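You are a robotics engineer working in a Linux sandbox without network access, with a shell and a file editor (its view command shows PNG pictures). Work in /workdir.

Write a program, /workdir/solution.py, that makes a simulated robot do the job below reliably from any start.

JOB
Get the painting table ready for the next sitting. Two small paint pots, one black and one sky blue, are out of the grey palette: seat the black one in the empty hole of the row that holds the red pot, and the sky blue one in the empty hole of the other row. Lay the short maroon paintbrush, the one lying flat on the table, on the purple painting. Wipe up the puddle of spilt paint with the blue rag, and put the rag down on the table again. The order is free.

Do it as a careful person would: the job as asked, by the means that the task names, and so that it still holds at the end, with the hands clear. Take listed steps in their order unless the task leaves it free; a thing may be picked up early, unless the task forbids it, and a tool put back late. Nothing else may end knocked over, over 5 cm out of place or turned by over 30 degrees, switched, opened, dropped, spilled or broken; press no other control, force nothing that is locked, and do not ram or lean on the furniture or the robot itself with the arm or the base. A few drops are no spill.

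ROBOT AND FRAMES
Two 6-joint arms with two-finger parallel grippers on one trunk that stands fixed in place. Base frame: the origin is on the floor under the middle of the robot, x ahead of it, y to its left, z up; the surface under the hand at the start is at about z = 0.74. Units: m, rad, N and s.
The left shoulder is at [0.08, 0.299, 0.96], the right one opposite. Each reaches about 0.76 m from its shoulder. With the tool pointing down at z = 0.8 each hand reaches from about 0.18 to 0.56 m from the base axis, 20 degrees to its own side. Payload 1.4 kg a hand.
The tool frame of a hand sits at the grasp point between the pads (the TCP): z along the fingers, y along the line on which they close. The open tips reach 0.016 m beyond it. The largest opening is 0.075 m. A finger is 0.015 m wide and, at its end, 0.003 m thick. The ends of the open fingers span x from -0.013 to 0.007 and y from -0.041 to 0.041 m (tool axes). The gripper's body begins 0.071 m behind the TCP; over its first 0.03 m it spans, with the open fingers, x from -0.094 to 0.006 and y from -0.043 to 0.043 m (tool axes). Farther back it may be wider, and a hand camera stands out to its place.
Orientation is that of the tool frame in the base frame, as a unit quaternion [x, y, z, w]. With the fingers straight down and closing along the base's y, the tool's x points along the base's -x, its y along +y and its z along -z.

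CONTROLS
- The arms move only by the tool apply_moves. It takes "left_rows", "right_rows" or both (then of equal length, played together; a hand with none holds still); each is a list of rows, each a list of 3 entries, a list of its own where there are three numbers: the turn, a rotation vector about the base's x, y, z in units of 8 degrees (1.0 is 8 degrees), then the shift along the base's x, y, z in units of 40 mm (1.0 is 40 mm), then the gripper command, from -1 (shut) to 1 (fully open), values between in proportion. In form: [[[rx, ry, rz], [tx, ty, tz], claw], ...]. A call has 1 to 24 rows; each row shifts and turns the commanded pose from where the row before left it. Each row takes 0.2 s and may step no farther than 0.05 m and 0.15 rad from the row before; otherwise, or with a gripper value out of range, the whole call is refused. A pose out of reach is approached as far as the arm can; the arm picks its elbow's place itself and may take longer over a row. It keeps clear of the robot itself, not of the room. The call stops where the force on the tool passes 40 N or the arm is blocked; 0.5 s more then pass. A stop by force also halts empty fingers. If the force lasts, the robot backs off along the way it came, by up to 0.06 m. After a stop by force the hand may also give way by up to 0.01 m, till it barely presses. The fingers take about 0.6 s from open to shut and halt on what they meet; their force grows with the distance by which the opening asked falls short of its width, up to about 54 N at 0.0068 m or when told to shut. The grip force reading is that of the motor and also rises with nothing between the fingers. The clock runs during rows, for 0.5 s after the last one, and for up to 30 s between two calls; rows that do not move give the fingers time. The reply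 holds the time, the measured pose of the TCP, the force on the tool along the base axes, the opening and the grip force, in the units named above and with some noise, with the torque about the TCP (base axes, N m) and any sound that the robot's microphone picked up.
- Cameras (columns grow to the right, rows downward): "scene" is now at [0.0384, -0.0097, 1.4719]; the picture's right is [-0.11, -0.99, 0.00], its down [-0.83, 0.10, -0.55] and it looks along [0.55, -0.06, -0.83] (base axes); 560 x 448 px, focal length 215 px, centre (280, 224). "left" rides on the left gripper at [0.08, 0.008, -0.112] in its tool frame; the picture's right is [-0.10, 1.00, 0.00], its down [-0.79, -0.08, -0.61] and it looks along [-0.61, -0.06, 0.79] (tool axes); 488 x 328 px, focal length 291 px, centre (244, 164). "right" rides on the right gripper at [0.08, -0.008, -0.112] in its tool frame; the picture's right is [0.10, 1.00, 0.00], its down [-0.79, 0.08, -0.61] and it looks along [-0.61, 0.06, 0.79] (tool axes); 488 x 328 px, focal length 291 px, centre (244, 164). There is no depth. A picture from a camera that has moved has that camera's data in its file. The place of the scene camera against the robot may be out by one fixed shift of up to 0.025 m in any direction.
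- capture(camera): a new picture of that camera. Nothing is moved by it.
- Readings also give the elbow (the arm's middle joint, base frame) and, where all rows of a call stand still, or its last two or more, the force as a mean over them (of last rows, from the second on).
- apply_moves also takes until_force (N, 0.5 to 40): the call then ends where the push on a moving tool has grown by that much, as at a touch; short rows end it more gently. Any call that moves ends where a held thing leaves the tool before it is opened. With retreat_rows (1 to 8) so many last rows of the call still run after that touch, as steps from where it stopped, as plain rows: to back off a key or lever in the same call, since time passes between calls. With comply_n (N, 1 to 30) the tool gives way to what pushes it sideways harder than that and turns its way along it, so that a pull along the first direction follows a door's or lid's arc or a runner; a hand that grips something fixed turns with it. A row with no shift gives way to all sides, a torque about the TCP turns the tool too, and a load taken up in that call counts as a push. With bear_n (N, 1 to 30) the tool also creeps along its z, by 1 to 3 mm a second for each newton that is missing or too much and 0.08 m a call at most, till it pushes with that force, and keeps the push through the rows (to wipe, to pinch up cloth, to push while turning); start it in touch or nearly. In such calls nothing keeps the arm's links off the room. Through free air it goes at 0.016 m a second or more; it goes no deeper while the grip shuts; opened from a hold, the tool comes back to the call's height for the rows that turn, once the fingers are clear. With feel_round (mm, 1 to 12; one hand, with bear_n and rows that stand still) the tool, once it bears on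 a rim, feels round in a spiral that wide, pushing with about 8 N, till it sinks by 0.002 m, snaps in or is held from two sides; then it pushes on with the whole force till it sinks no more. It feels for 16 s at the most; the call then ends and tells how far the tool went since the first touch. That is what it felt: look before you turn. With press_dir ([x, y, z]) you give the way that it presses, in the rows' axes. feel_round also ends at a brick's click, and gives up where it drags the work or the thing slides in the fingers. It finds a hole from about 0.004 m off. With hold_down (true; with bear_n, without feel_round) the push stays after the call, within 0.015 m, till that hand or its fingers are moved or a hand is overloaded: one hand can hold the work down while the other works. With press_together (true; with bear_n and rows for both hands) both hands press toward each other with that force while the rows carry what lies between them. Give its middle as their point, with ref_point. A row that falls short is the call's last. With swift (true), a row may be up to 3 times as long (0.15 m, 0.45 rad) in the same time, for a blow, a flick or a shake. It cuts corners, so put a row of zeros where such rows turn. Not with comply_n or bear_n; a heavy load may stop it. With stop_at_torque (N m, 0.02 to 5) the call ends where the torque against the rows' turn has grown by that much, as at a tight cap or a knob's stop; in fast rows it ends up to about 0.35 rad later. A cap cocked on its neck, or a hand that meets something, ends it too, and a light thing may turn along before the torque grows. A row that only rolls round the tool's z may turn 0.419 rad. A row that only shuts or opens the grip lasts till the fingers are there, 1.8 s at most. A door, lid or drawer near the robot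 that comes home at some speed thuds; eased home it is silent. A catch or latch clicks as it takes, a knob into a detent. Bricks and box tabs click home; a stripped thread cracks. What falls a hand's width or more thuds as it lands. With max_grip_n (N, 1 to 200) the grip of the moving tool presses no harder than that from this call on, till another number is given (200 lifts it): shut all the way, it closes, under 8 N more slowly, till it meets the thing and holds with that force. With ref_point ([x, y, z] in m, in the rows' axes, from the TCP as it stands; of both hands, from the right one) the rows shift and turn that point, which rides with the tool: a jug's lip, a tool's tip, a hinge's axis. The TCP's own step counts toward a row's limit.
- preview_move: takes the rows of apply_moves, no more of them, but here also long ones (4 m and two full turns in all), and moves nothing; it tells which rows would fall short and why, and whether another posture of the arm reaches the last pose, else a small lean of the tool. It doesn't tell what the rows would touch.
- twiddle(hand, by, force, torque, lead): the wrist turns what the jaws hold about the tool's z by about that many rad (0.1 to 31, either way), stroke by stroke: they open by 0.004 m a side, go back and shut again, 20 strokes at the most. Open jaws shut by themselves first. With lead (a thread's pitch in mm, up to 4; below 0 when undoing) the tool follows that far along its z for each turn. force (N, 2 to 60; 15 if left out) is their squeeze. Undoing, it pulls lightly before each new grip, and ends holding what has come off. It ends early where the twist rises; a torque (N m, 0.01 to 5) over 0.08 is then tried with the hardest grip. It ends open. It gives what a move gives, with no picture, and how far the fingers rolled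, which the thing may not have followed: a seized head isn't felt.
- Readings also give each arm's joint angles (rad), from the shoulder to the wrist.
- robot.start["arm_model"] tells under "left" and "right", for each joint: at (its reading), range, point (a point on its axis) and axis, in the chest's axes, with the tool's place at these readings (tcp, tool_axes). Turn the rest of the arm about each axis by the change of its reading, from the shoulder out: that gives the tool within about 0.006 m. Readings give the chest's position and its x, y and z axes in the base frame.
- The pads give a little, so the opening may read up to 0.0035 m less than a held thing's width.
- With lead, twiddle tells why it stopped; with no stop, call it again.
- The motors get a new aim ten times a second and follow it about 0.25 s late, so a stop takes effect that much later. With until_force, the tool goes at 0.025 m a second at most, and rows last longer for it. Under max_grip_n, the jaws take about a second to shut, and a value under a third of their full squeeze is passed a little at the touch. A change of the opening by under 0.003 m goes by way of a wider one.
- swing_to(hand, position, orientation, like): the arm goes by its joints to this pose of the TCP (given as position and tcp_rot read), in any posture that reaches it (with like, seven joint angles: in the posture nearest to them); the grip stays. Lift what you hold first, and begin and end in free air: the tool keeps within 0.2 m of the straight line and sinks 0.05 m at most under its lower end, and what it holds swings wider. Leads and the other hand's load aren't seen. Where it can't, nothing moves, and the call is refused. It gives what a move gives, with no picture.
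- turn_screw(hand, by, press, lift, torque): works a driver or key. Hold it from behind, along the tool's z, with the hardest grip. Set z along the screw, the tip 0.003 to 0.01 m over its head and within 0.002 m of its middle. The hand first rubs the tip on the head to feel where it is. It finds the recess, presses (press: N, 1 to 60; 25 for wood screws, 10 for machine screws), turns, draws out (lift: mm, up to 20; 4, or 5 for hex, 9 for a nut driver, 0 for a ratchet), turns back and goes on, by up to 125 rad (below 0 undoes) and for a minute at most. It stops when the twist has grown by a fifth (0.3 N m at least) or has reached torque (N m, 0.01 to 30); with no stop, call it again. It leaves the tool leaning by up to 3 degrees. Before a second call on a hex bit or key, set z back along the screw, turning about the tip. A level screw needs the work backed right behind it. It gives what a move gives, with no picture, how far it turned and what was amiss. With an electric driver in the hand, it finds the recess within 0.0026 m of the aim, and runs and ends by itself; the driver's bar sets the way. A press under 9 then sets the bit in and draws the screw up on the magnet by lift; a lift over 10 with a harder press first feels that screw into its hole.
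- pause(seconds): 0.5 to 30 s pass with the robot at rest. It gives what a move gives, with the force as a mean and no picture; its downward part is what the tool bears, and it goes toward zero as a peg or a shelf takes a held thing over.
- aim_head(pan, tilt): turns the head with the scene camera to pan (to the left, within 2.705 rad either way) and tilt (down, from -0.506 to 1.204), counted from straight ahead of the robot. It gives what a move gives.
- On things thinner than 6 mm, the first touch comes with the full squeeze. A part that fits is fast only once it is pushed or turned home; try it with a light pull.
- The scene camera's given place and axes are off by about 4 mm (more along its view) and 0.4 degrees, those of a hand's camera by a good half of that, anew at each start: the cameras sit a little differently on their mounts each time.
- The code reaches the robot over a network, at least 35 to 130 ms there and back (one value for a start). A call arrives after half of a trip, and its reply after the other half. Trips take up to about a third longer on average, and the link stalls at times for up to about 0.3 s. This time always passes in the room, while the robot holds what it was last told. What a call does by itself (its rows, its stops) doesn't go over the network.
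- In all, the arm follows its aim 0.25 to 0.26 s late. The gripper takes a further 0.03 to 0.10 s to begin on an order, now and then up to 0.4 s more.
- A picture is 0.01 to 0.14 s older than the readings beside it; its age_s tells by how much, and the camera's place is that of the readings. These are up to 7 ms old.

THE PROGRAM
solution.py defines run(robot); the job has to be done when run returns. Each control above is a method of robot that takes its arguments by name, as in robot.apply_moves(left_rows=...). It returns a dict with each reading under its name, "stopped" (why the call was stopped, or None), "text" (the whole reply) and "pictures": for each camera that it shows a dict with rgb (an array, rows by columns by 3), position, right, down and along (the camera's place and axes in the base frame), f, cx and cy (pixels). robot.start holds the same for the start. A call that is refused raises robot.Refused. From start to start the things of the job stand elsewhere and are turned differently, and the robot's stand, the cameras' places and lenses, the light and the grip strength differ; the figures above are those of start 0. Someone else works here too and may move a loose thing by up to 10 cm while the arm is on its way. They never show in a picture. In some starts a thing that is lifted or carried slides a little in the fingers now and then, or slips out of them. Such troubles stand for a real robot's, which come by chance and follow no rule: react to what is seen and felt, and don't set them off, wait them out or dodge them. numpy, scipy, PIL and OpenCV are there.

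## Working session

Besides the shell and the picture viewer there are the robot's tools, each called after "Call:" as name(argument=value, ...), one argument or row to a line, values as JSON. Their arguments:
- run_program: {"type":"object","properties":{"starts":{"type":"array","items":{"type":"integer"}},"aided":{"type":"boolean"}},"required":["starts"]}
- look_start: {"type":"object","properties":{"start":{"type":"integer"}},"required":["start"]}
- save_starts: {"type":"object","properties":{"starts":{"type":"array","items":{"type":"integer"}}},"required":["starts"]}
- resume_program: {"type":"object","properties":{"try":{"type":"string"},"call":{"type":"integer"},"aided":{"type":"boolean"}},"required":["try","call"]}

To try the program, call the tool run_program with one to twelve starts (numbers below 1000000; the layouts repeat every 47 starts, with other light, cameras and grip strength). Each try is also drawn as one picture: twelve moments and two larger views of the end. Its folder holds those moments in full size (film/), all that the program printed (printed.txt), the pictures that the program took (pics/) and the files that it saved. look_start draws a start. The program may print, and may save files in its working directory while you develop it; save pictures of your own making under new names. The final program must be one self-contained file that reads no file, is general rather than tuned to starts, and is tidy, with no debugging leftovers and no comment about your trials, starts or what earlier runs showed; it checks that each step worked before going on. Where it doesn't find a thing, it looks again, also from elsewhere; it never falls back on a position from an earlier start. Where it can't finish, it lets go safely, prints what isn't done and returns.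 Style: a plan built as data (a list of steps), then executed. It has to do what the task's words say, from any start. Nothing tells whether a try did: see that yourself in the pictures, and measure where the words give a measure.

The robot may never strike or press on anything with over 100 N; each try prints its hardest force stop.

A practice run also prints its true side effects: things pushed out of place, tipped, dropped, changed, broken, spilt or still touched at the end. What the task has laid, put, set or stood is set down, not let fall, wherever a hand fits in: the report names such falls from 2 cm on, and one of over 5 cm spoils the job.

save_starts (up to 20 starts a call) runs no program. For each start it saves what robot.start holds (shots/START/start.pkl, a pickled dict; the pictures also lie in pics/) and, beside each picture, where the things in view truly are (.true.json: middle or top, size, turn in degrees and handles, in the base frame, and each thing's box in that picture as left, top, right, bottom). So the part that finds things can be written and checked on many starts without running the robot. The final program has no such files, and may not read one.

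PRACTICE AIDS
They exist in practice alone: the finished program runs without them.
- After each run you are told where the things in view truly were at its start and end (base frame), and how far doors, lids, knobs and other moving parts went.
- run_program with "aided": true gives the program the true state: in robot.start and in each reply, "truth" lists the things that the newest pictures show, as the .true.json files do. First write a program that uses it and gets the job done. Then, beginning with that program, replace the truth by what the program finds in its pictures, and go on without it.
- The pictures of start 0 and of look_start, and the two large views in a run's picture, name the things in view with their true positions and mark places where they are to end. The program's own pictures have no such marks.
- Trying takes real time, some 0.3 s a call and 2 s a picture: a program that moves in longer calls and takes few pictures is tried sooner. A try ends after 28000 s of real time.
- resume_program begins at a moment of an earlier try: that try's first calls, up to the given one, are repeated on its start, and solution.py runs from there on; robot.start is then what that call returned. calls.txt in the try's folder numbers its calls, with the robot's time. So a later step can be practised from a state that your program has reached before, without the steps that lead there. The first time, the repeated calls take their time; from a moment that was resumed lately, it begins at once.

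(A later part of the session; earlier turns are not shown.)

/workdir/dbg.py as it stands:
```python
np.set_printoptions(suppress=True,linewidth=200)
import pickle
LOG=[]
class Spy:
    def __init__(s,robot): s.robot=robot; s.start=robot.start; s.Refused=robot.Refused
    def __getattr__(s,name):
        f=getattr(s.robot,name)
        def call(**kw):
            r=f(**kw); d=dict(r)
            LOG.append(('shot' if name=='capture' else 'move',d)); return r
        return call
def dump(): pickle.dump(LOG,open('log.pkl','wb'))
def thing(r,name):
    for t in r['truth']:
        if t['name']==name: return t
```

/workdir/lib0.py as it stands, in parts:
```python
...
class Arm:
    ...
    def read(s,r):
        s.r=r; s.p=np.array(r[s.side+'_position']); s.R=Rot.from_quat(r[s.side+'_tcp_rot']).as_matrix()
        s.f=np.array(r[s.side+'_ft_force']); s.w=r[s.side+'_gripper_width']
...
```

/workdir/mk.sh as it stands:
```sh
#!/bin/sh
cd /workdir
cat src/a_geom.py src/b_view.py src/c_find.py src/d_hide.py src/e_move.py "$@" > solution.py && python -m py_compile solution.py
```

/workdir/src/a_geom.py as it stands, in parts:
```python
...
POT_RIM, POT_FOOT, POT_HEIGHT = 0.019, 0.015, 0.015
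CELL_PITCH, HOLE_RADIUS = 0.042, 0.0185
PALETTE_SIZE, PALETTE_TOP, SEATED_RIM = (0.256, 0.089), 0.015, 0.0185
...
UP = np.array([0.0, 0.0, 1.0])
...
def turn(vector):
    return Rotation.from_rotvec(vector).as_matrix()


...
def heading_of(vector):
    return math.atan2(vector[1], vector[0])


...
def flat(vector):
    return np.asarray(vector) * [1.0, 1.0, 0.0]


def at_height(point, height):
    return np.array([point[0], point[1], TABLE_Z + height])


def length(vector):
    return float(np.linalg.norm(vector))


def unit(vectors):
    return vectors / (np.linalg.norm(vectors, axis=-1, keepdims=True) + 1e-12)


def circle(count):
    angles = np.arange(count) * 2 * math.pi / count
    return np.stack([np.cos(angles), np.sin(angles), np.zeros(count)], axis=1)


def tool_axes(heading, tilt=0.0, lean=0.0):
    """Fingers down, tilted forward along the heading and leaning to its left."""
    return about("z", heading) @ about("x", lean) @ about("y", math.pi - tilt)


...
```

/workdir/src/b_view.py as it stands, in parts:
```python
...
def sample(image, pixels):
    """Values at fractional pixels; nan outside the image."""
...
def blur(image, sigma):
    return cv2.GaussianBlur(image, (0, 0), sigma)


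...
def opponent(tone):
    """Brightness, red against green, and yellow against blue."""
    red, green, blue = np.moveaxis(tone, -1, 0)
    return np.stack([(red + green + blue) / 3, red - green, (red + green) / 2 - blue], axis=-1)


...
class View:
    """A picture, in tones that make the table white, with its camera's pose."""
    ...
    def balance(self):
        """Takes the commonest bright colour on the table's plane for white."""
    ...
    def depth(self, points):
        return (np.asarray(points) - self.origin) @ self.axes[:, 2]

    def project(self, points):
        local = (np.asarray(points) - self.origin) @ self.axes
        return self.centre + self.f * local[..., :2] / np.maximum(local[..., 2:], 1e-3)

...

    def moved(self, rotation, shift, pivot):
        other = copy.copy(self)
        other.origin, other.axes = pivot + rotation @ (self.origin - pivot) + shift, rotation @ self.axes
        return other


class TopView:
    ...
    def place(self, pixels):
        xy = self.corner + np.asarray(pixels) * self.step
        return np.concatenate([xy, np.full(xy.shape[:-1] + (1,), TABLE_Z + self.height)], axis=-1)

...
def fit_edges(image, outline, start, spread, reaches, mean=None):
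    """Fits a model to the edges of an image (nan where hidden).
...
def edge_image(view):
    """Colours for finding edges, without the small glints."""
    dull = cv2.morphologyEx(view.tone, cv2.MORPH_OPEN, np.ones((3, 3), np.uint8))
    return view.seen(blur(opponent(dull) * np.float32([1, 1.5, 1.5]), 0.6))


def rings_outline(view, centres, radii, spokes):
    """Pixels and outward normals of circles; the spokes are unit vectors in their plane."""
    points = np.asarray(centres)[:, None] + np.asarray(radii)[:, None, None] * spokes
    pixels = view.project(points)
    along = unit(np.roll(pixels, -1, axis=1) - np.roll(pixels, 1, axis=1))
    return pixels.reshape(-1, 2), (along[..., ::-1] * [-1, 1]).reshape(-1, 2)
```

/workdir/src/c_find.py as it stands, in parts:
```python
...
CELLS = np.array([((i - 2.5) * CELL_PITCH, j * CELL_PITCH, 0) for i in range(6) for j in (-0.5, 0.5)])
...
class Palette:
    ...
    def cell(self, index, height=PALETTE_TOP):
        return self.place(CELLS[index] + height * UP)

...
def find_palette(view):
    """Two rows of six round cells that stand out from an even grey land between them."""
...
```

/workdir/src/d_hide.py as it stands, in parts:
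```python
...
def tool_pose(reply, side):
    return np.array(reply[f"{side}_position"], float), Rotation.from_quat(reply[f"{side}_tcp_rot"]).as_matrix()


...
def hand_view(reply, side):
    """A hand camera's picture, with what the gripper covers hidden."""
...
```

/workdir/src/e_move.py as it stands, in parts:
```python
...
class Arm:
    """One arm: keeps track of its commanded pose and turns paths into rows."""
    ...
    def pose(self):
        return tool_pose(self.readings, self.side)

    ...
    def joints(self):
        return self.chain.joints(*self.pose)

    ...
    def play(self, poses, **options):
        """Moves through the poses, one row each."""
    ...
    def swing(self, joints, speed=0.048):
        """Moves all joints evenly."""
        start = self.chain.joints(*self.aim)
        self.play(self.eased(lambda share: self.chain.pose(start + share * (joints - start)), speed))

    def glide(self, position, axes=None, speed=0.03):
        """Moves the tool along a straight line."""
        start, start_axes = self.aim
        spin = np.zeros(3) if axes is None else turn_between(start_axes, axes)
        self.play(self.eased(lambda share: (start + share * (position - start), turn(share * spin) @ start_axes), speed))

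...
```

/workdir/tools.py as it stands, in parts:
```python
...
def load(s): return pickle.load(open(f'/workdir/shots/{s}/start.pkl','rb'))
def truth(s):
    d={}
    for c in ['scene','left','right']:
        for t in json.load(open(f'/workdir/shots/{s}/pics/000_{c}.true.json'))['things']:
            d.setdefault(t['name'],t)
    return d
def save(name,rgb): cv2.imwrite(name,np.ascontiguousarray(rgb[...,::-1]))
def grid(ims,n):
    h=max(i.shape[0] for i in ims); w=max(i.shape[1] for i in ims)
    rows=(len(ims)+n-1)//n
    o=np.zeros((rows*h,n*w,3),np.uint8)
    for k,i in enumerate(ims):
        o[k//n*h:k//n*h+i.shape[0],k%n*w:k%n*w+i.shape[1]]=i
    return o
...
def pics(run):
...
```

```bash
cd /workdir && for r in $(ls -d runs/* | tail -2); do echo $r; cat $r/fine.txt | sed 's/  */ /g;s/\. / /g;s/\.\]/]/g'; done
```

```text
runs/008_start0
0 0 cmd [ 10 30 0 -15 0 -0] moved [ 5.7 32.6 7.3 -11.9 0.8 1.6] lag [ 4 10 -8 3 1 -0] err [-3 0.4 -2.6]
0 1 cmd [ -8 -37 -36 -0 -0 -0] moved [ -2.4 -9.2 -44.4 7.4 -1.2 -0.4] lag [ -1 -18 -0 -5 2 0] err [ 9.8 1.1 12.5]
0 2 cmd [ 0 41 68 -10 0 -0] moved [ -2.8 -3.5 93 -29.2 -0.2 -2.6] lag [ 1 27 -25 14 2 3] err [-10 -2.9 -8.3]
0 3 cmd [ 10 10 -85 37 0 0] moved [ 8.7 31.2 -105.7 50.3 0.3 2.6] lag [ 2 6 -4 1 2 0] err [3.6 3.2 2.6]
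0 4 cmd [-11 -55 81 -49 -0 -0] moved [ -4.5 -32.2 75.1 -40.9 -0.4 1.5] lag [ -4 -17 2 -8 2 -1] err [-3.1 0.2 -0.6]
1 0 cmd [ 7 -15 24 -13 3 -0] moved [ 3.5 -16.3 22.8 -14.5 0.9 1.4] lag [ -1 -16 3 -6 5 -3] err [0.9 1.5 1.1]
1 1 cmd [-8 0 2 0 0 0] moved [-4.6 -1.8 5.8 -4.1 -0.4 -0.5] lag [ -4 -14 -1 -2 5 -2] err [ 0.7 -0.7 0.5]
1 2 cmd [ 8 37 -34 24 -0 -0] moved [ 3.2 5.1 -18.4 11.6 4.5 0.9] lag [ 1 18 -17 10 1 -3] err [2.5 0.4 2.6]
1 3 cmd [ -0 -36 44 -24 -0 -0] moved [ 1.7 -5.7 35 -19.2 1.4 -0.4] lag [ -1 -12 -7 5 -1 -3] err [-2.6 0.3 -3.2]
1 4 cmd [ -9 38 -51 31 -8 -0] moved [ -5.5 4.9 -45.2 27.8 -7.7 -0.9] lag [ -4 21 -13 8 -1 -2] err [ 3.7 -0.3 5.5]
2 0 cmd [ 0 10 34 -23 9 -0] moved [ -1.4 17.1 19.7 -14.4 4.5 0.3] lag [-3 14 1 -0 3 -2] err [-3.7 -1.4 -7 ]
2 1 cmd [ 8 -41 -46 27 0 0] moved [ 4.8 -9.8 -33.5 25.3 1.6 0.6] lag [ 0 -16 -12 1 2 -3] err [1.6 1.4 5.7]
2 2 cmd [ -9 37 47 -34 -0 -0] moved [ -5.8 6.2 40.9 -39.2 -1.1 -1.7] lag [-3 14 -5 6 3 -1] err [-1.9 -1.8 -7.2]
2 3 cmd [ 9 -37 -54 41 0 0] moved [ 5.8 -9.6 -53.3 42.9 1.9 1.5] lag [ -0 -13 -6 5 1 -2] err [ 4.9 1.7 10.3]
2 4 cmd [ -9 40 60 -38 0 0] moved [ -5.3 13.3 56.8 -33.7 1.1 -1 ] lag [-4 14 -3 0 -0 -1] err [-5.8 -2.5 -9.6]
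3 0 cmd [ -2 5 -81 45 -9 0] moved [ -0.6 13.3 -77.5 43.5 -8.8 -0.1] lag [-5 5 -6 2 -1 -1] err [2.1 1.6 2.4]
3 1 cmd [ -1 -43 57 -35 9 0] moved [ -2.4 -16 45.8 -29.7 1.9 1.4] lag [ -4 -21 5 -4 7 -3] err [-1.5 -0.3 -1.3]
3 2 cmd [ 7 41 -49 31 -0 -0] moved [ 3.4 4.1 -42.2 24.5 5.1 -1 ] lag [-0 16 -2 2 1 -2] err [4.3 1.2 7.1]
3 3 cmd [ -8 3 53 -30 -0 -0] moved [ -3.5 8.1 53.2 -25.1 1.5 0.6] lag [-5 11 -3 -2 -0 -2] err [-6.6 -2.1 -9.5]
3 4 cmd [ 7 -39 -60 31 -9 -0] moved [ 1.8 -11.6 -55.9 29 -5.4 0 ] lag [ 1 -17 -7 0 -4 -2] err [4.7 1.1 9.4]
4 0 cmd [ -0 -6 93 -58 -0 -0] moved [ 3.2 -8.2 86.7 -56.6 -1.2 -0.7] lag [ -2 -15 -1 -1 -2 -2] err [-3.3 2 -4.9]
4 1 cmd [-10 36 -54 35 0 0] moved [ -5.4 10.1 -56.2 34 -1.6 0.7] lag [-7 11 1 -1 -1 -2] err [4.1 0.6 4 ]
4 2 cmd [ 7 -42 62 -35 9 -0] moved [ 3.8 -7.5 49 -22.9 7.1 -0.6] lag [ -3 -23 14 -13 1 -2] err [-4 0.2 -4.3]
4 3 cmd [ -8 0 -47 24 -8 -0] moved [ -5.4 -7.8 -36.8 16.1 -6.6 1 ] lag [ -6 -15 4 -5 -0 -3] err [ 4.7 -0.2 8.2]
4 4 cmd [ 9 41 50 -29 9 -0] moved [ 4 9.4 59.1 -36 6.2 -0.4] lag [-1 17 -5 2 2 -2] err [ -6.3 -0.7 -10.4]
5 0 cmd [ -0 19 -111 65 -0 -0] moved [ -1.6 26.9 -113.9 66.8 -0.8 0.3] lag [ 1 8 -3 0 3 -3] err [ 3.5 -0.2 4.1]
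5 1 cmd [ 0 -42 63 -38 0 0] moved [ 0.5 -17.4 61.3 -38 -0.4 -1.4] lag [ 0 -16 -2 0 3 -1] err [-2.7 -0.7 -2.7]
5 2 cmd [ 0 43 -59 36 0 0] moved [ 0.1 4.1 -47.3 27.3 1.2 2 ] lag [ 0 23 -13 9 2 -3] err [4.1 0.1 6.9]
5 3 cmd [ 0 5 48 -27 0 0] moved [ -0.2 18.8 34.5 -19 1.6 -2.2] lag [ 0 9 1 1 0 -1] err [ -4.7 -1.5 -10.2]
5 4 cmd [ 0 -48 -46 28 -9 0] moved [ -0.5 -17.1 -46.5 33.2 -4.2 -0.4] lag [ 1 -22 1 -5 -5 -1] err [ 3.9 -0 9.1]
6 0 cmd [ 0 -20 102 -59 0 0] moved [ 2.9 -29.9 103.4 -59.7 -2.6 1.1] lag [ -2 -12 -0 -5 -2 -2] err [-3.8 1.3 -3 ]
6 1 cmd [ -9 44 -62 36 -0 -0] moved [ -4.2 13.7 -46.6 24.9 0.2 -0.2] lag [ -6 18 -15 7 -2 -1] err [ 2.3 -0 1.9]
6 2 cmd [ 8 -38 45 -25 0 0] moved [ 1.2 -3.5 16.2 -10.8 -2.1 -0.6] lag [ -0 -16 14 -7 -0 -1] err [ 0.5 0.7 -0.4]
runs/008_start4
0 0 cmd [ 7 33 9 -35 -0 -0] moved [ 6.4 23.5 35.1 -55.1 -3 -0.9] lag [ 4 19 -5 -2 0 1] err [-1 -0.5 -1.1]
0 1 cmd [ 0 10 -56 38 0 -0] moved [ 0.5 18.3 -45 28.6 -0.1 0.5] lag [ 4 10 -17 8 1 0] err [1.7 1 0.8]
0 2 cmd [ 0 -42 49 -26 0 0] moved [ 0.6 -5.9 26 -11 1 1.1] lag [ 3 -26 6 -7 -0 -1] err [-1.8 -0.2 -3.8]
0 3 cmd [ -0 -2 -37 0 -0 -0] moved [ -0.7 -12.2 -20.1 -9.5 -1.8 -3.4] lag [ 4 -16 -11 3 1 3] err [ 6.9 3.2 12.3]
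0 4 cmd [-0 44 43 30 3 -0] moved [ 0.8 16.1 39.2 25.5 1.4 0 ] lag [ 3 11 -7 8 3 3] err [-10.5 -3.9 -14.9]
1 0 cmd [ 3 -68 26 -56 5 14] moved [ 3.2 -34 7.6 -32.5 4.6 12.2] lag [ 3 -22 11 -16 3 4] err [3.5 1.7 6.4]
1 1 cmd [-0 0 19 -6 -0 -0] moved [ -0.4 -9.4 42.7 -28.9 -0.9 0.3] lag [ 3 -13 -13 7 4 4] err [-0.2 -0 -0 ]
2 0 cmd [ -9 54 -74 50 0 0] moved [ -4.5 16.6 -62.8 37.7 1.2 3 ] lag [ -1 25 -24 19 3 1] err [4.6 0.9 8.6]
2 1 cmd [ 8 4 49 -23 -0 -16] moved [ 4.7 17.7 21.6 -3.7 2 -8.4] lag [ 2 11 3 -0 1 -6] err [-3.7 -0.2 -9.6]
2 2 cmd [ -9 -48 -33 -0 -9 0] moved [ -6.1 -13.9 -38.1 10.8 -5.1 -7.3] lag [ -1 -23 9 -11 -3 1] err [ 7.1 0.8 11.5]
2 3 cmd [ 9 0 65 -12 -0 -0] moved [ 5.6 -7.3 71.7 -23.9 -2.3 -1.4] lag [ 3 -16 3 0 -1 2] err [-6.6 -0.9 -7.4]
2 4 cmd [ -8 41 -66 29 8 -0] moved [ -3.9 6.9 -61.5 24.5 2.9 1.2] lag [-2 19 -2 5 4 1] err [4.2 0.6 7.9]
3 0 cmd [-3 9 35 0 -0 -0] moved [-3.5 18.3 24.6 1.6 2.5 -0.9] lag [-2 10 8 3 2 2] err [ -6.6 -4.2 -12.8]
3 1 cmd [ 0 -43 -50 -22 -10 0] moved [ 0.1 -7.8 -42.5 -11.8 -5.2 -0.6] lag [ -2 -25 1 -6 -3 3] err [7.2 2.6 8.9]
3 2 cmd [ 0 -0 53 26 0 -0] moved [-0 -8.3 44.8 17.4 -2 0.3] lag [ -2 -17 9 3 -1 2] err [-6.2 -2.7 -4.6]
3 3 cmd [ 0 41 -52 -27 0 0] moved [ -0.6 10.1 -42.8 -15 1.2 1.8] lag [-1 15 -0 -9 -2 1] err [6.1 1.9 6.8]
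3 4 cmd [ -0 -37 51 24 -0 0] moved [-0.3 -3.7 66.2 2.7 -0.7 -1.7] lag [ -1 -19 -16 12 -2 2] err [-10.6 -5.3 -15.4]
4 0 cmd [ 9 -13 -36 -41 0 0] moved [ 5.5 -6.9 -60 -13.7 1.2 1.2] lag [ 2 -24 9 -15 -3 1] err [10.1 6.3 15.4]
4 1 cmd [-9 -6 84 -9 -0 0] moved [ -5.4 -17.3 91.7 -30.7 -2.4 -1.1] lag [ -1 -13 1 6 -1 2] err [-3.2 -2.6 -4.1]
4 2 cmd [ 8 46 -67 40 8 0] moved [ 5.4 19.9 -66.3 38.6 4.1 1.3] lag [ 2 13 -0 8 4 1] err [2.1 2.6 3.4]
4 3 cmd [ -9 -42 59 -35 0 -0] moved [ -5.2 -9.7 62.9 -29.8 -1.9 1.3] lag [ -2 -20 -4 3 6 -1] err [ -5.6 -3.8 -10 ]
4 4 cmd [ 8 0 -64 31 -0 -0] moved [ 4.6 -8 -66 33.4 2.8 -1.5] lag [ 2 -12 -2 0 3 1] err [ 5 3.2 14.9]
5 0 cmd [-10 66 -15 4 -0 -0] moved [ -7.2 41 -17.8 -1.1 -1.6 -2.8] lag [-1 13 1 5 4 4] err [ 1.2 -2.1 -3.9]
5 1 cmd [ 9 -43 33 5 -0 -0] moved [ 5.7 -3.5 18.4 13.1 3.6 2 ] lag [ 3 -26 15 -3 1 2] err [ -6.7 -2.1 -10 ]
5 2 cmd [ -9 -6 -46 -26 -10 -0] moved [ -5.2 -10.4 -38.1 -18 -8.4 -0.5] lag [ -1 -22 7 -10 -1 2] err [ 8.6 2.3 12.5]
5 3 cmd [ 9 39 52 28 9 0] moved [ 5.9 6.3 63.1 7.7 6.6 0.7] lag [ 2 11 -4 10 1 2] err [-10.8 -3 -15.3]
5 4 cmd [ -9 -0 -71 -0 -8 0] moved [ -5.1 4.3 -76.5 17.8 -1.8 -0 ] lag [-2 7 2 -8 -5 2] err [5.5 0.7 7.8]
6 0 cmd [ 9 -66 114 -56 -0 -0] moved [ 3.9 -29.4 102.5 -41.6 -5 -0.5] lag [ 3 -30 14 -22 -0 2] err [-4.8 -0.9 -7.7]
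6 1 cmd [ 0 -3 -48 22 10 0] moved [ 0.6 -19 -25.4 -2.6 5.1 -0.5] lag [ 3 -13 -9 3 5 3] err [ 5.2 2.8 13.4]
6 2 cmd [-7 50 37 7 -0 -0] moved [-4.7 16 44.6 -8.2 0.4 -1 ] lag [ 0 21 -17 18 4 4] err [ -5.9 -5.2 -11.6]
6 3 cmd [ 9 0 -68 15 0 0] moved [ 5.3 18.3 -85.3 38.8 1.3 0.6] lag [ 4 3 1 -6 3 3] err [4.3 2.5 3.7]
6 4 cmd [ -8 -52 78 -42 -0 -0] moved [ -3.7 -23.5 71.1 -40.6 -0 1.4] lag [ 0 -26 7 -8 3 2] err [-1.3 -2.3 -3.1]
```

```bash
cd /workdir && cat > e5.py <<'E'
def run(robot):
    robot=Spy(robot); rd=dict(robot.start)
    arms={s:Arm(robot,s,rd) for s in ('left','right')}
    for a,s in ((arms['left'],1),(arms['right'],-1)):
        a.swing(np.array([a.joints[0],-.8,1.6,.77,0,0])); a.swing(np.array([.6*s,-.8,1.6,.77,0,0]))
    h=np.array([0.638,-0.056,0.743]); far=True
    a=arms['right' if far else 'left']; R=tool_axes(heading_of(h-a.chain.base),.7 if far else .15)
    a.swing(a.chain.joints(h+.12*UP,R)); a.glide(h+.07*UP)
    f=open('fine.txt','w')
    def rep(t,q0):
        print(t,'%.1f'%rd['clock'],'moved',((a.joints-q0)*1e3).round(0),'lag',((a.chain.joints(*a.aim)-a.joints)*1e3).round(0),'err',((a.pose[0]-a.aim[0])*1e3).round(1),file=f)
    rep('0',a.joints)
    for j,steps in ((1,(0,-10,-10,-10,-10,10,10,10,10)),(2,(10,10,10,-10,-10,-10,-10,10)),(3,(10,10,10,-10,-10,-10,-10))):
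        for s in steps:
            q0=a.joints; q=a.chain.joints(*a.aim); q[j]+=s*1e-3; a.play([a.chain.pose(q)]); rep(f'j{j} {s}',q0)
            if s<=0 and j==1:
                a.play([a.aim]*3); rep('   wait',q0)
    for k in range(8):
        q0=a.joints; a.glide(a.aim[0]-.004*UP); rep('down',q0)
    f.close(); dump()
E
./mk.sh dbg.py e5.py
```

```text
(no output)
```

Call:
run_program(
  starts=[4],
  aided=true,
)

```text
start 4: the program ran to its end; ended at 49 s after 43 calls; force stops 0; side effects: none; picture: runs/009_start4/film.png
truly, at the start (base frame, m): black paint pot middle [0.477, 0.032, 0.748], turned -145.0 degrees; near right palette socket top [0.638, -0.056, 0.743], turned 135.0 degrees; sky blue paint pot middle [0.357, 0.057, 0.748], turned 53.0 degrees; far right palette socket top [0.608, -0.085, 0.743], turned 135.0 degrees; short maroon paintbrush middle [0.322, -0.181, 0.744], turned 145.0 degrees; painted canvas panel middle [0.585, -0.465, 0.742], turned 55.0 degrees; paint rag middle [0.74, 0.08, 0.749]; painting table top [0.625, -0.109, 0.74], turned 135.0 degrees; tablet middle [0.571, 0.541, 1.034], turned 137.0 degrees; mauve paint pot middle [0.637, -0.116, 0.751], turned -40.0 degrees; pink paint pot middle [0.666, -0.146, 0.751], turned -77.0 degrees; grey paint pot middle [0.667, -0.087, 0.751], turned -77.0 degrees; ice blue paint pot middle [0.695, -0.176, 0.751], turned 71.0 degrees; paint palette middle [0.695, -0.147, 0.748], turned 134.0 degrees; red paint pot middle [0.696, -0.117, 0.751], turned -114.0 degrees; coral paint pot middle [0.725, -0.147, 0.751], turned -40.0 degrees
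truly, at the end (base frame, m): black paint pot middle [0.477, 0.032, 0.748], turned -145.0 degrees; near right palette socket top [0.638, -0.056, 0.743], turned 135.0 degrees; sky blue paint pot middle [0.357, 0.057, 0.748], turned 53.0 degrees; far right palette socket top [0.608, -0.085, 0.743], turned 135.0 degrees; short maroon paintbrush middle [0.322, -0.181, 0.744], turned 145.0 degrees; painted canvas panel middle [0.585, -0.465, 0.742], turned 55.0 degrees; paint rag middle [0.74, 0.08, 0.749]; painting table top [0.625, -0.109, 0.74], turned 135.0 degrees; grey paint pot middle [0.667, -0.087, 0.751], turned -77.0 degrees; mauve paint pot middle [0.637, -0.116, 0.751], turned -40.0 degrees; red paint pot middle [0.696, -0.117, 0.751], turned -114.0 degrees; pink paint pot middle [0.666, -0.146, 0.751], turned -77.0 degrees; paint palette middle [0.695, -0.147, 0.748], turned 134.0 degrees; coral paint pot middle [0.725, -0.147, 0.751], turned -40.0 degrees; ice blue paint pot middle [0.695, -0.176, 0.751], turned 71.0 degrees; rinse bowl middle [0.781, -0.055, 0.766], turned 170.0 degrees
```

```bash
cd /workdir && for r in $(ls -d runs/* | tail -1); do echo $r; cat $r/fine.txt | sed 's/  */ /g;s/\. / /g;s/\.\]/]/g'; done
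```

```text
runs/009_start4
0 17.6 moved [0 0 0 0 0 0] lag [ 5 7 23 -23 0 0] err [ 3.2 -1.9 10.3]
j1 0 18.3 moved [ 1 -1 1 -0 0 0] lag [ 4 8 23 -23 -0 -0] err [ 3 -1.6 10.4]
 wait 19.5 moved [ 1 -0 1 -0 0 0] lag [ 4 8 23 -22 -0 -0] err [ 3 -1.6 10.3]
j1 -10 20.3 moved [ -0 0 17 -15 -0 -4] lag [ 4 -3 5 -7 -0 4] err [ 0.7 -3 -0.5]
 wait 21.5 moved [ -0 -2 21 -19 1 -3] lag [ 4 -1 1 -3 -1 2] err [ 0.8 -3 -0.4]
j1 -10 22.3 moved [ 1 2 -3 4 0 1] lag [ 4 -12 4 -6 -1 2] err [-0.8 -3.1 -6.7]
 wait 23.5 moved [ 0 -1 3 -3 -2 0] lag [ 4 -9 -2 0 1 2] err [-0.7 -3.1 -6.5]
j1 -10 24.2 moved [-2 0 -4 4 -1 -1] lag [ 6 -20 2 -3 1 3] err [ -1.4 -4.3 -11.8]
 wait 25.4 moved [ 0 1 -4 4 2 -0] lag [ 4 -20 2 -3 -2 2] err [ -1.7 -3.6 -12.1]
j1 -10 26.2 moved [ 0 -9 4 -2 -1 0] lag [ 3 -22 -2 -2 -1 2] err [ -2.5 -3.5 -14.2]
 wait 27.4 moved [ 1 -8 2 -1 -1 0] lag [ 3 -22 -0 -3 -1 2] err [ -2.4 -3.4 -14.1]
j1 10 28.2 moved [ 0 0 1 -2 0 0] lag [ 3 -13 -1 -1 -1 2] err [-1.3 -2.7 -8.5]
j1 10 29.0 moved [ 0 -2 8 -12 2 1] lag [ 2 -1 -9 11 -3 0] err [ 0.7 -1.9 -2.6]
j1 10 29.8 moved [ -0 4 -16 21 -2 -1] lag [ 3 4 8 -10 -1 1] err [ 1.2 -1.6 4.3]
j1 10 30.5 moved [ -0 1 10 -11 -0 -0] lag [ 3 13 -3 2 -1 1] err [ 2.2 -1.2 7.3]
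j2 10 31.3 moved [ 1 3 2 2 1 -1] lag [ 2 10 6 -0 -2 2] err [ 3.2 -0.2 8.3]
j2 10 32.1 moved [ 0 -2 15 -5 1 1] lag [ 1 12 0 5 -3 1] err [ 3.2 -0.1 8 ]
j2 10 33.0 moved [-1 5 12 6 -3 -0] lag [ 2 7 -2 -2 -0 1] err [ 0.7 -1 3.3]
j2 -10 33.8 moved [ 0 4 -21 5 3 1] lag [ 2 3 9 -6 -3 1] err [ 2.1 -0.8 4.6]
j2 -10 34.6 moved [ 0 -1 2 -6 -1 0] lag [ 1 4 -2 -1 -2 1] err [ 0.3 -1.2 1.4]
j2 -10 35.3 moved [ -1 3 -11 -1 -1 -1] lag [ 2 1 -2 0 -1 2] err [ 0.4 -1.7 -0.1]
j2 -10 36.1 moved [-1 -6 -3 -2 0 1] lag [ 3 6 -8 2 -1 1] err [ 0.1 -2.2 1.1]
j2 10 36.9 moved [ 1 3 -4 3 0 1] lag [ 2 4 5 -1 -1 1] err [ 2.3 -0.8 4.2]
j3 10 37.7 moved [ 1 -1 6 7 2 -1] lag [ 1 5 -0 3 -3 1] err [ 1.6 -0.7 3.1]
j3 10 38.5 moved [-1 -0 -3 14 -3 -1] lag [ 2 5 2 -1 -0 2] err [ 1.5 -0.7 3.9]
j3 10 39.3 moved [-0 4 -9 19 -1 1] lag [ 2 1 11 -10 0 1] err [ 1.2 -0.8 3.4]
j3 -10 40.3 moved [ 0 -3 10 -21 1 -1] lag [ 2 4 1 1 -0 2] err [ 1.5 -0.6 3 ]
j3 -10 41.1 moved [ 1 0 -5 4 0 0] lag [ 1 4 6 -13 -1 2] err [-0.3 -1.1 2.8]
j3 -10 41.9 moved [ -0 1 6 -16 -0 1] lag [ 1 3 -1 -7 -1 1] err [-0.7 -1.3 0.8]
j3 -10 42.6 moved [ 0 1 -1 -12 0 -1] lag [ 1 2 1 -5 -1 1] err [-0 -1 1.1]
down 43.5 moved [-0 -0 1 -7 -1 -0] lag [ 1 7 6 -9 0 2] err [ 1.2 -0.4 5.7]
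down 44.3 moved [-1 4 -2 -6 0 -1] lag [ 2 9 14 -14 -0 3] err [ 2.5 -0.3 9 ]
down 45.1 moved [ 0 8 6 -9 -1 1] lag [ 2 6 14 -15 0 2] err [ 1.8 -0.4 7.1]
down 45.9 moved [ 0 -0 11 -15 1 1] lag [ 2 12 8 -11 -1 1] err [ 2.2 -0.4 9 ]
down 46.6 moved [ 0 7 -2 -6 0 0] lag [ 1 11 14 -16 -1 1] err [ 2.6 -0.1 9.9]
down 47.4 moved [ 0 7 3 -12 1 0] lag [ 1 9 16 -14 -2 0] err [ 3.1 0.3 10 ]
down 48.3 moved [-0 9 1 -6 -1 -1] lag [ 1 7 19 -19 -0 2] err [2.5 0.2 8.8]
down 49.1 moved [ 0 6 1 -12 1 1] lag [ 1 7 21 -17 -2 0] err [ 3.6 0.6 10.1]
```

```bash
cd /workdir && cat > src/d_track.py <<'E'


def palette_outline(view, palette):
    """The rims of the seated pots and the edges of the empty holes."""
    holes = np.isin(np.arange(len(CELLS)), palette.empty)
    centres = palette.place(CELLS + np.where(holes, PALETTE_TOP, SEATED_RIM)[:, None] * UP)
    return rings_outline(view, centres, np.where(holes, HOLE_RADIUS, POT_RIM), circle(32))


def match_palette(view, palette, pivot, start, reach):
    """The correction of the view (turn and shift) with which the palette's known colours match the picture."""
    spots, known = palette.place(palette.spots), np.isfinite(palette.looks[:, 0])
    spots, looks = spots[known], palette.looks[known]
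    per_metre = view.f / length(palette.middle - view.origin)
    image = view.seen(blur(opponent(view.tone), max(0.002 * per_metre, 1.0)))

    def score(values, offsets=np.zeros((1, 3))):
        found = sample(image, view.corrected(values, pivot).project(spots - offsets[:, None]))
        seen = np.isfinite(found[..., :1])
        count = seen.sum(axis=1, keepdims=True) + 1e-6
        a, b = (np.where(seen, c - (np.nan_to_num(c) * seen).sum(axis=1, keepdims=True) / count, 0) * [1, 1.5, 1.5]
                for c in (found, looks[None]))
        match = (a * b).sum(axis=(1, 2)) / np.sqrt((a * a).sum(axis=(1, 2)) * (b * b).sum(axis=(1, 2)) + 1e-9)
        return match * np.minimum(count[:, 0, 0] / (0.3 * len(spots)), 1) ** 0.5

    steps = np.arange(-reach, reach + 0.001, 0.008)
    offsets = np.array([(x, y, 0) for x in steps for y in steps])
    guesses = []
    for spin in (0,) if reach < 0.03 else (0, -0.1, 0.1):
        values = start + [0, 0, spin, 0, 0, 0]
        scores = score(values, offsets).reshape(len(steps), -1)
        tops = np.flatnonzero(scores == ndimage.maximum_filter(scores, 3))
        guesses += [(scores.flat[i], values + np.r_[0, 0, 0, offsets[i]]) for i in tops]
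    scale = np.array([0.03, 0.03, 0.03, 0.004, 0.004, 0.006])
    fits = [minimize(lambda v: 0.004 * ((v - start / scale)[[0, 1, 5]] ** 2).sum() - score(v * scale)[0], guess / scale,
                     method="Nelder-Mead", options={"initial_simplex": guess / scale + np.r_[np.eye(6), np.zeros((1, 6))],
                                                    "xatol": 0.1, "fatol": 0.002})
            for _, guess in sorted(guesses, key=lambda guess: -guess[0])[:4]]
    best = min(fits, key=lambda fit: fit.fun)
    return best.x * scale, -best.fun


def locate_palette(view, palette, pivot, start, reach):
    """The correction of the view that puts the palette's rings on their edges in the picture, or None."""
    values, match = match_palette(view, palette, pivot, start, reach)
    if match < 0.4:
        return None
    spread = np.array([0.04, 0.04, 0.04, 0.006, 0.006, 0.006])
    values, in_sight, on_edge = fit_edges(edge_image(view), lambda v: palette_outline(view.corrected(v, pivot), palette),
                                          values, spread, (5, 4, 3, 2, 2))
    view.info = (match, in_sight.sum(), on_edge.sum())
    return values if on_edge.sum() > max(50, 0.45 * in_sight.sum()) else None
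E
python - <<'E'
import re
p='/workdir/src/b_view.py'; s=open(p).read()
s=s.replace('''    def moved(self, rotation, shift, pivot):
        other = copy.copy(self)
        other.origin, other.axes = pivot + rotation @ (self.origin - pivot) + shift, rotation @ self.axes
        return other
''','''    def corrected(self, values, pivot):
        """The view with its camera turned about the pivot by the first three values and shifted by the others."""
        other, spin = copy.copy(self), turn(values[:3])
        other.origin, other.axes = pivot + spin @ (self.origin - pivot) + values[3:], spin @ self.axes
        return other
''')
open(p,'w').write(s)
E
sed -i 's#src/d_hide.py#src/d_hide.py src/d_track.py#' mk.sh
cat > tpal.py <<'E'
for f in 'a_geom b_view c_find d_hide d_track'.split(): exec(open(f'src/{f}.py').read())
from tools import *
import time,sys,warnings; warnings.simplefilter('ignore'); np.set_printoptions(suppress=True,linewidth=200)
ims=[]
for run,k0,sel in (('runs/004_start0',0,range(9,14)),('runs/005_start4',0,range(2,12))):
    P=pics(run); v=View(P[k0][2]); v.balance(); pal=find_palette(v); st=int(run[-1]); t=truth(st)
    print(pal.middle,pal.heading,pal.empty,pal.red); pal.middle=at_height(t['paint palette']['centre'],0)
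    for k in sel:
        tag,c,p,r=P[k]
        if st==0:
            cam=View(p); M=np.array([[-0.10,1,0],[-.79,-.08,-.61],[-.61,-.06,.79]]).T; s0=load(0); v0=View(s0['pictures']['left']); p0,R0=tool_pose(s0,'left')
            R=cam.axes@v0.axes.T@R0; r['left_tcp_rot']=Rotation.from_matrix(R).as_quat(); r['left_position']=cam.origin-R@R0.T@(v0.origin-p0)
        v=hand_view(r,c); piv=tool_pose(r,c)[0]; t0=time.time(); v.info=None
        val=locate_palette(v,pal,piv,np.zeros(6),.12)
        print(k,tag,None if val is None else (np.degrees(val[:3]).round(1),(val[3:]*1000).round(1)),v.info,'%.1f'%(time.time()-t0))
        im=cv2.resize(p['rgb'],None,fx=2,fy=2,interpolation=cv2.INTER_CUBIC); im[cv2.resize(v.hidden,None,fx=2,fy=2)>0,1]+=25
        if val is not None:
            for x in palette_outline(v.corrected(val,piv),pal)[0]: cv2.circle(im,tuple((x*2-.5).round().astype(int).tolist()),1,(0,255,0),-1)
        ims.append(im[::-1,::-1][130:])
save('tmp/a.png',grid([ims[i] for i in (0,3,5,6,8,10)],2))
E
python tpal.py
```

```text
[0.63250537 0.32138434 0.74      ] 6.232997828210768 [0, 1] 5
9 h10 (array([-0.9, -1.4, -2.2]), array([-0.4,  4.5,  6.3])) (np.float64(0.8315558747511635), np.int64(384), np.int64(346)) 1.7
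10 h5 (array([-1.2, -1.1, -2.1]), array([-0.7,  6.8,  6.1])) (np.float64(0.8633570930141945), np.int64(372), np.int64(331)) 1.6
11 h5b (array([-1.1, -1.1, -2.2]), array([-1.1,  5.7,  6.5])) (np.float64(0.856441519977253), np.int64(356), np.int64(324)) 1.6
12 h5t (array([-0.9, -0.6, -2.7]), array([1.2, 4.5, 7. ])) (np.float64(0.8276923489380357), np.int64(384), np.int64(238)) 1.6
13 h10t (array([-0.6, -1.1, -2.8]), array([-3. ,  5.3,  6.8])) (np.float64(0.8630184788372761), np.int64(346), np.int64(307)) 1.6
[ 0.69569111 -0.13472789  0.74      ] 5.4665078341416145 [0, 1] 5
2 look (array([-1.3,  0.8,  2.1]), array([-3.7, -3.1,  3.7])) (np.float64(0.9067763449787629), np.int64(158), np.int64(147)) 1.5
3 look (array([-2.1,  1.2,  1.7]), array([-4.2, -2.8,  1.1])) (np.float64(0.9391986948088483), np.int64(349), np.int64(313)) 1.7
4 look (array([-2.4,  1. ,  1.3]), array([-2.7, -3.7, -2.3])) (np.float64(0.936952835860048), np.int64(325), np.int64(280)) 1.5
5 look (array([-0.1,  0.7,  2.4]), array([-10.2, -10.2,   2.5])) (np.float64(0.9417684745793385), np.int64(92), np.int64(74)) 1.5
6 look (array([-2.6,  1.1,  1.3]), array([-3.6, -3.2, -3.9])) (np.float64(0.9149227758505977), np.int64(224), np.int64(192)) 1.5
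7 look (array([-2.8,  1. ,  1.2]), array([-2.7, -3.1, -3.6])) (np.float64(0.8543975906007885), np.int64(245), np.int64(208)) 1.6
8 rnd (array([-2.8,  1.2,  1.3]), array([-3.7, -4. , -5.6])) (np.float64(0.8318838174859772), np.int64(233), np.int64(175)) 1.6
9 rnd (array([-3. ,  0.9,  0.8]), array([-2.3, -6.4, -5.8])) (np.float64(0.8746854744348159), np.int64(185), np.int64(160)) 1.5
10 rnd (array([-2.6,  1. ,  1.1]), array([-2.8, -3.6, -5.3])) (np.float64(0.8695188446423491), np.int64(267), np.int64(229)) 1.5
11 rnd (array([-2.7,  0.9,  1.1]), array([-2.5, -4.8, -3.6])) (np.float64(0.8716114928050092), np.int64(247), np.int64(210)) 1.5
```

View /workdir/tmp/a.png

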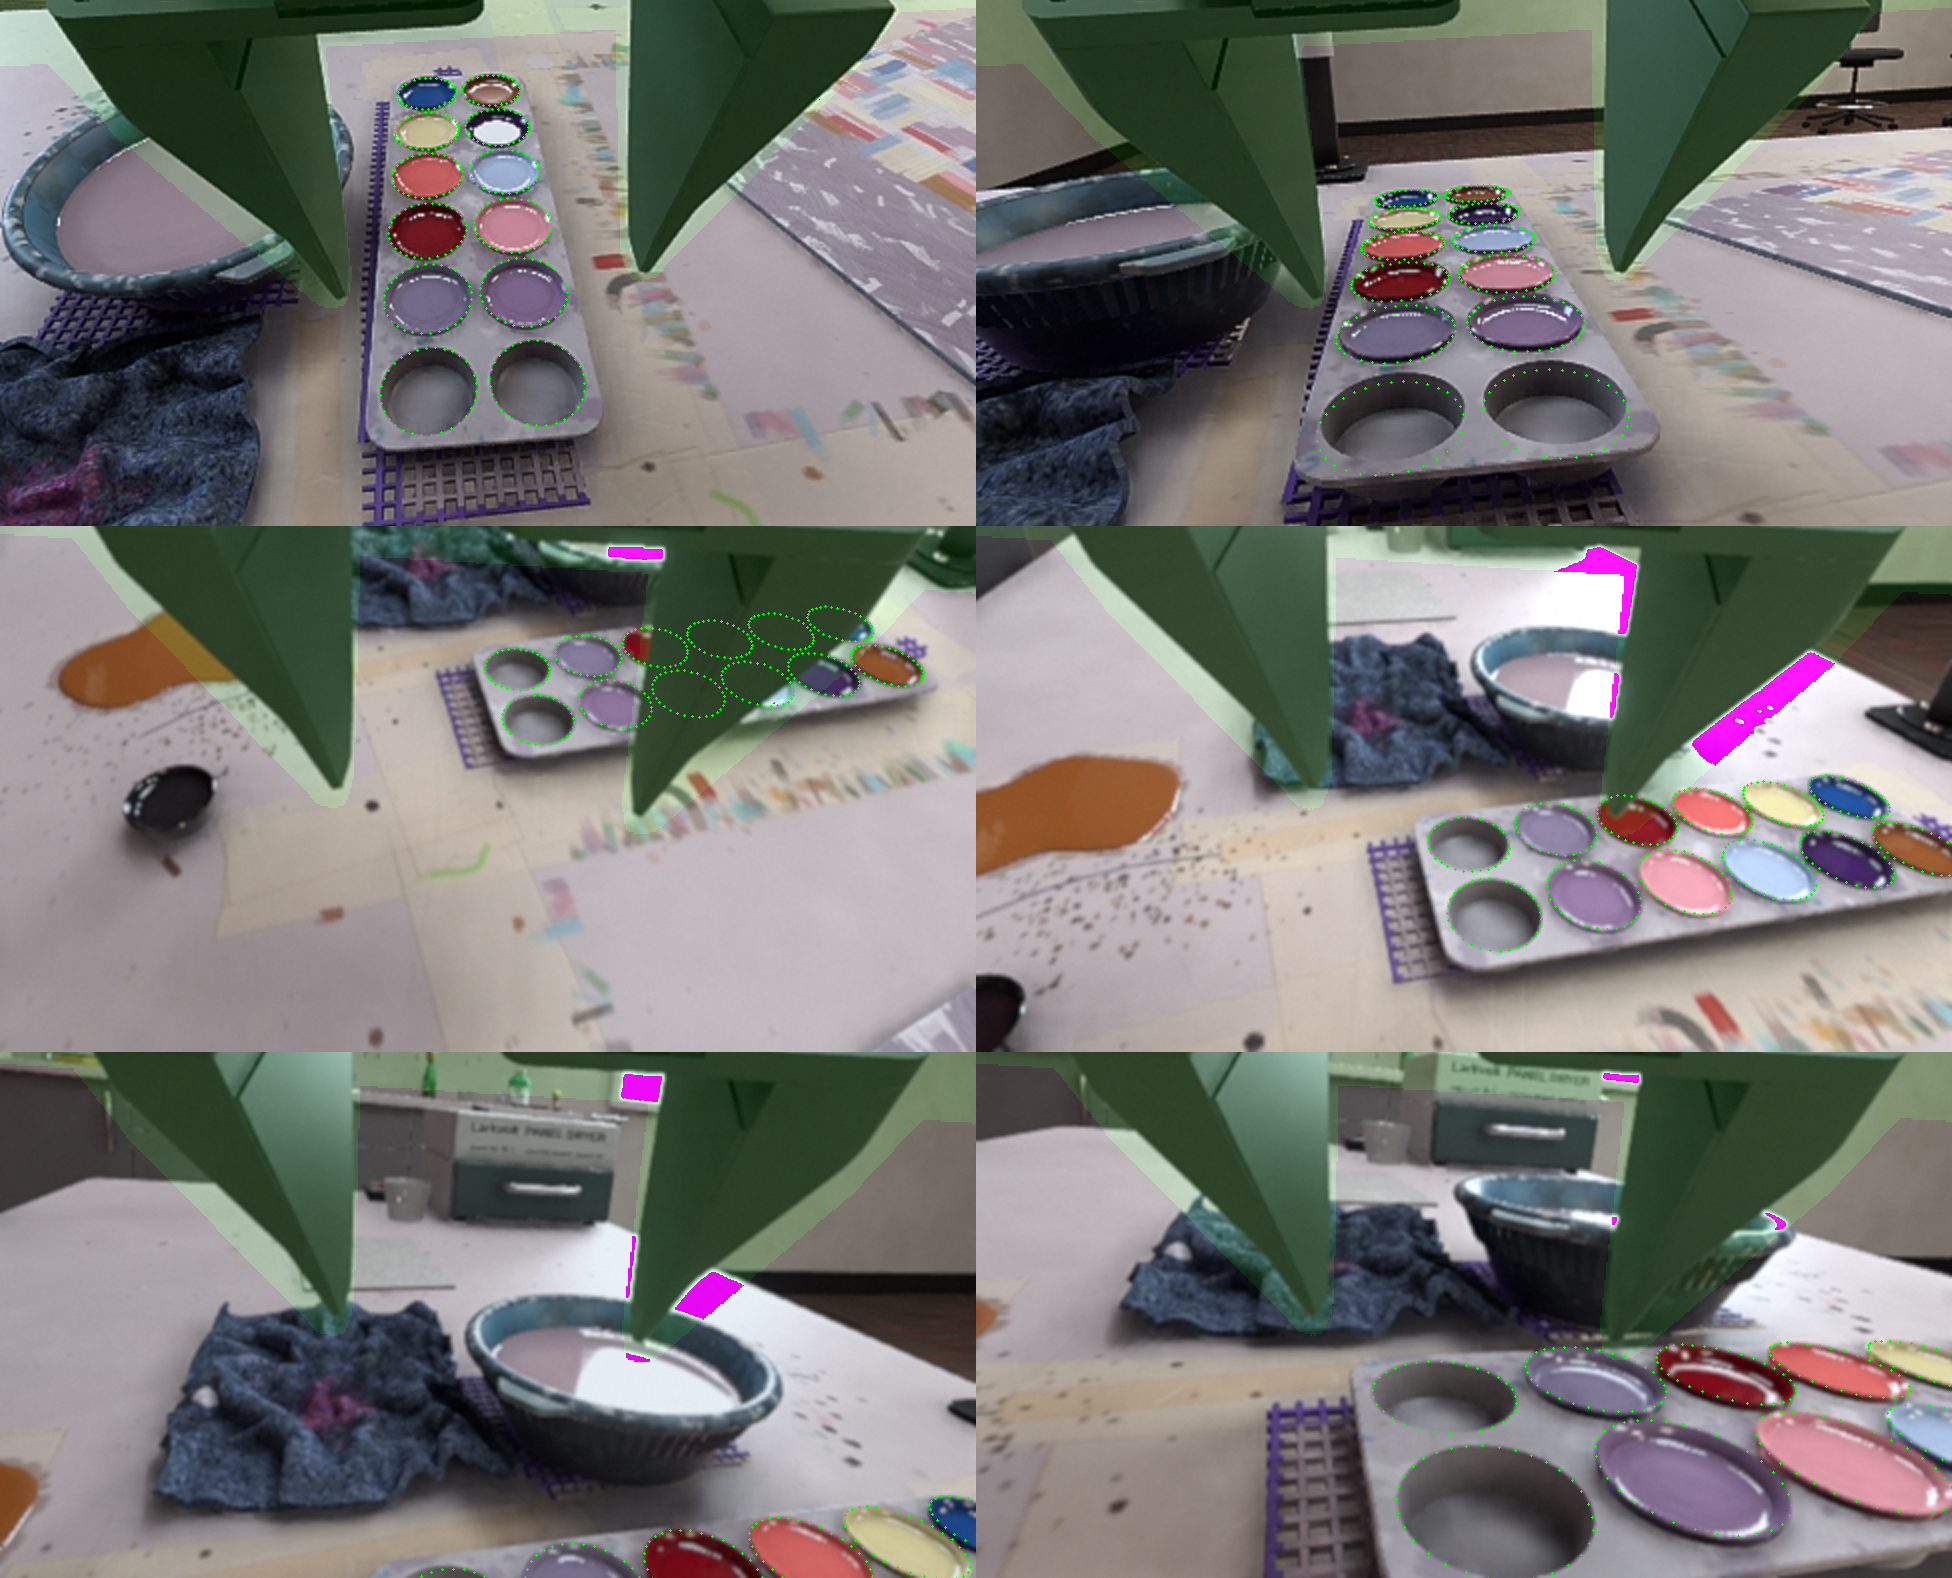

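```bash
cd /workdir && python - <<'E'
p='/workdir/src/b_view.py'; s=open(p).read()
i=s.index('def rings_outline')
s=s[:i]+'''def cup_outline(view, rim, radius, depth=0.0, axes=np.eye(3), count=32):
    """Pixels and outward normals of the outline of a cup that tapers like a pot from its rim down to a depth."""
    spokes = circle(count) @ axes.T
    foot_radius = radius - (POT_RIM - POT_FOOT) * depth / POT_HEIGHT
    top, foot = view.project([rim + radius * spokes, rim - depth * axes[:, 2] + foot_radius * spokes])
    normals = unit(np.roll(top, -1, axis=0) - np.roll(top, 1, axis=0))[:, ::-1] * [-1, 1]
    lower = ((foot - top) * normals).sum(axis=1) > 0
    return np.where(lower[:, None], foot, top), normals
'''
open(p,'w').write(s)
p='/workdir/src/d_track.py'; s=open(p).read()
i=s.index('    holes = np.isin'); j=s.index('def match_palette')
s=s[:i]+'''    rings = [cup_outline(view, palette.cell(i), HOLE_RADIUS, count=64) if i in palette.empty
             else cup_outline(view, palette.cell(i, SEATED_RIM), POT_RIM, SEATED_RIM - PALETTE_TOP, count=24)
             for i in range(len(CELLS))]
    return [np.concatenate(part) for part in zip(*rings)]


'''+s[j:]
s=s.replace('(5, 4, 3, 2, 2)','(10, 7, 5, 3, 2, 2)')
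open(p,'w').write(s)
E
python tpal.py
```

```text
[0.63250537 0.32138434 0.74      ] 6.232997828210768 [0, 1] 5
9 h10 (array([-1.2, -1.3, -2.2]), array([-0.2,  5. ,  6.5])) (np.float64(0.8315558747511635), np.int64(368), np.int64(312)) 1.8
10 h5 (array([-1.5, -0.8, -2.1]), array([-0.3,  7.1,  6. ])) (np.float64(0.8633570930141945), np.int64(355), np.int64(305)) 1.9
11 h5b (array([-1.3, -1. , -2.2]), array([-0.7,  6. ,  6. ])) (np.float64(0.856441519977253), np.int64(312), np.int64(262)) 1.7
12 h5t (array([-1. , -0.9, -2.9]), array([-2.7,  5.3,  6.2])) (np.float64(0.8276923489380357), np.int64(368), np.int64(306)) 2.0
13 h10t (array([-0.9, -1. , -2.8]), array([-2.4,  5.7,  6. ])) (np.float64(0.8630184788372761), np.int64(293), np.int64(227)) 1.8
[ 0.69569111 -0.13472789  0.74      ] 5.4665078341416145 [0, 1] 5
2 look (array([-1.1,  0.8,  1.8]), array([-4.1, -2.8,  3.6])) (np.float64(0.9067763449787629), np.int64(198), np.int64(180)) 1.7
3 look (array([-2. ,  1.2,  1.8]), array([-4.3, -3.2,  1.2])) (np.float64(0.9391986948088483), np.int64(343), np.int64(293)) 1.8
4 look (array([-2.2,  1. ,  1.5]), array([-3.1, -4.3, -2.1])) (np.float64(0.936952835860048), np.int64(314), np.int64(265)) 1.9
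5 look (array([0.4, 0.5, 2.6]), array([-12.1, -11.7,   3.6])) (np.float64(0.9417684745793385), np.int64(73), np.int64(56)) 2.0
6 look (array([-2.4,  1.1,  1.4]), array([-3.6, -3.3, -4. ])) (np.float64(0.9149227758505977), np.int64(224), np.int64(187)) 1.7
7 look (array([-2.6,  0.9,  1.1]), array([-2.6, -3.2, -3.7])) (np.float64(0.8543975906007885), np.int64(260), np.int64(218)) 1.7
8 rnd (array([-2.6,  1.1,  1.2]), array([-3. , -4.2, -6.2])) (np.float64(0.8318838174859772), np.int64(259), np.int64(218)) 1.8
9 rnd (array([-3. ,  0.9,  0.6]), array([-2.1, -6.3, -6. ])) (np.float64(0.8746854744348159), np.int64(201), np.int64(172)) 1.6
10 rnd (array([-2.4,  1. ,  1.2]), array([-2.9, -3.6, -5.5])) (np.float64(0.8695188446423491), np.int64(253), np.int64(192)) 1.7
11 rnd (array([-2.5,  0.9,  1.1]), array([-2.3, -4.9, -3.8])) (np.float64(0.8716114928050092), np.int64(266), np.int64(231)) 1.7
```

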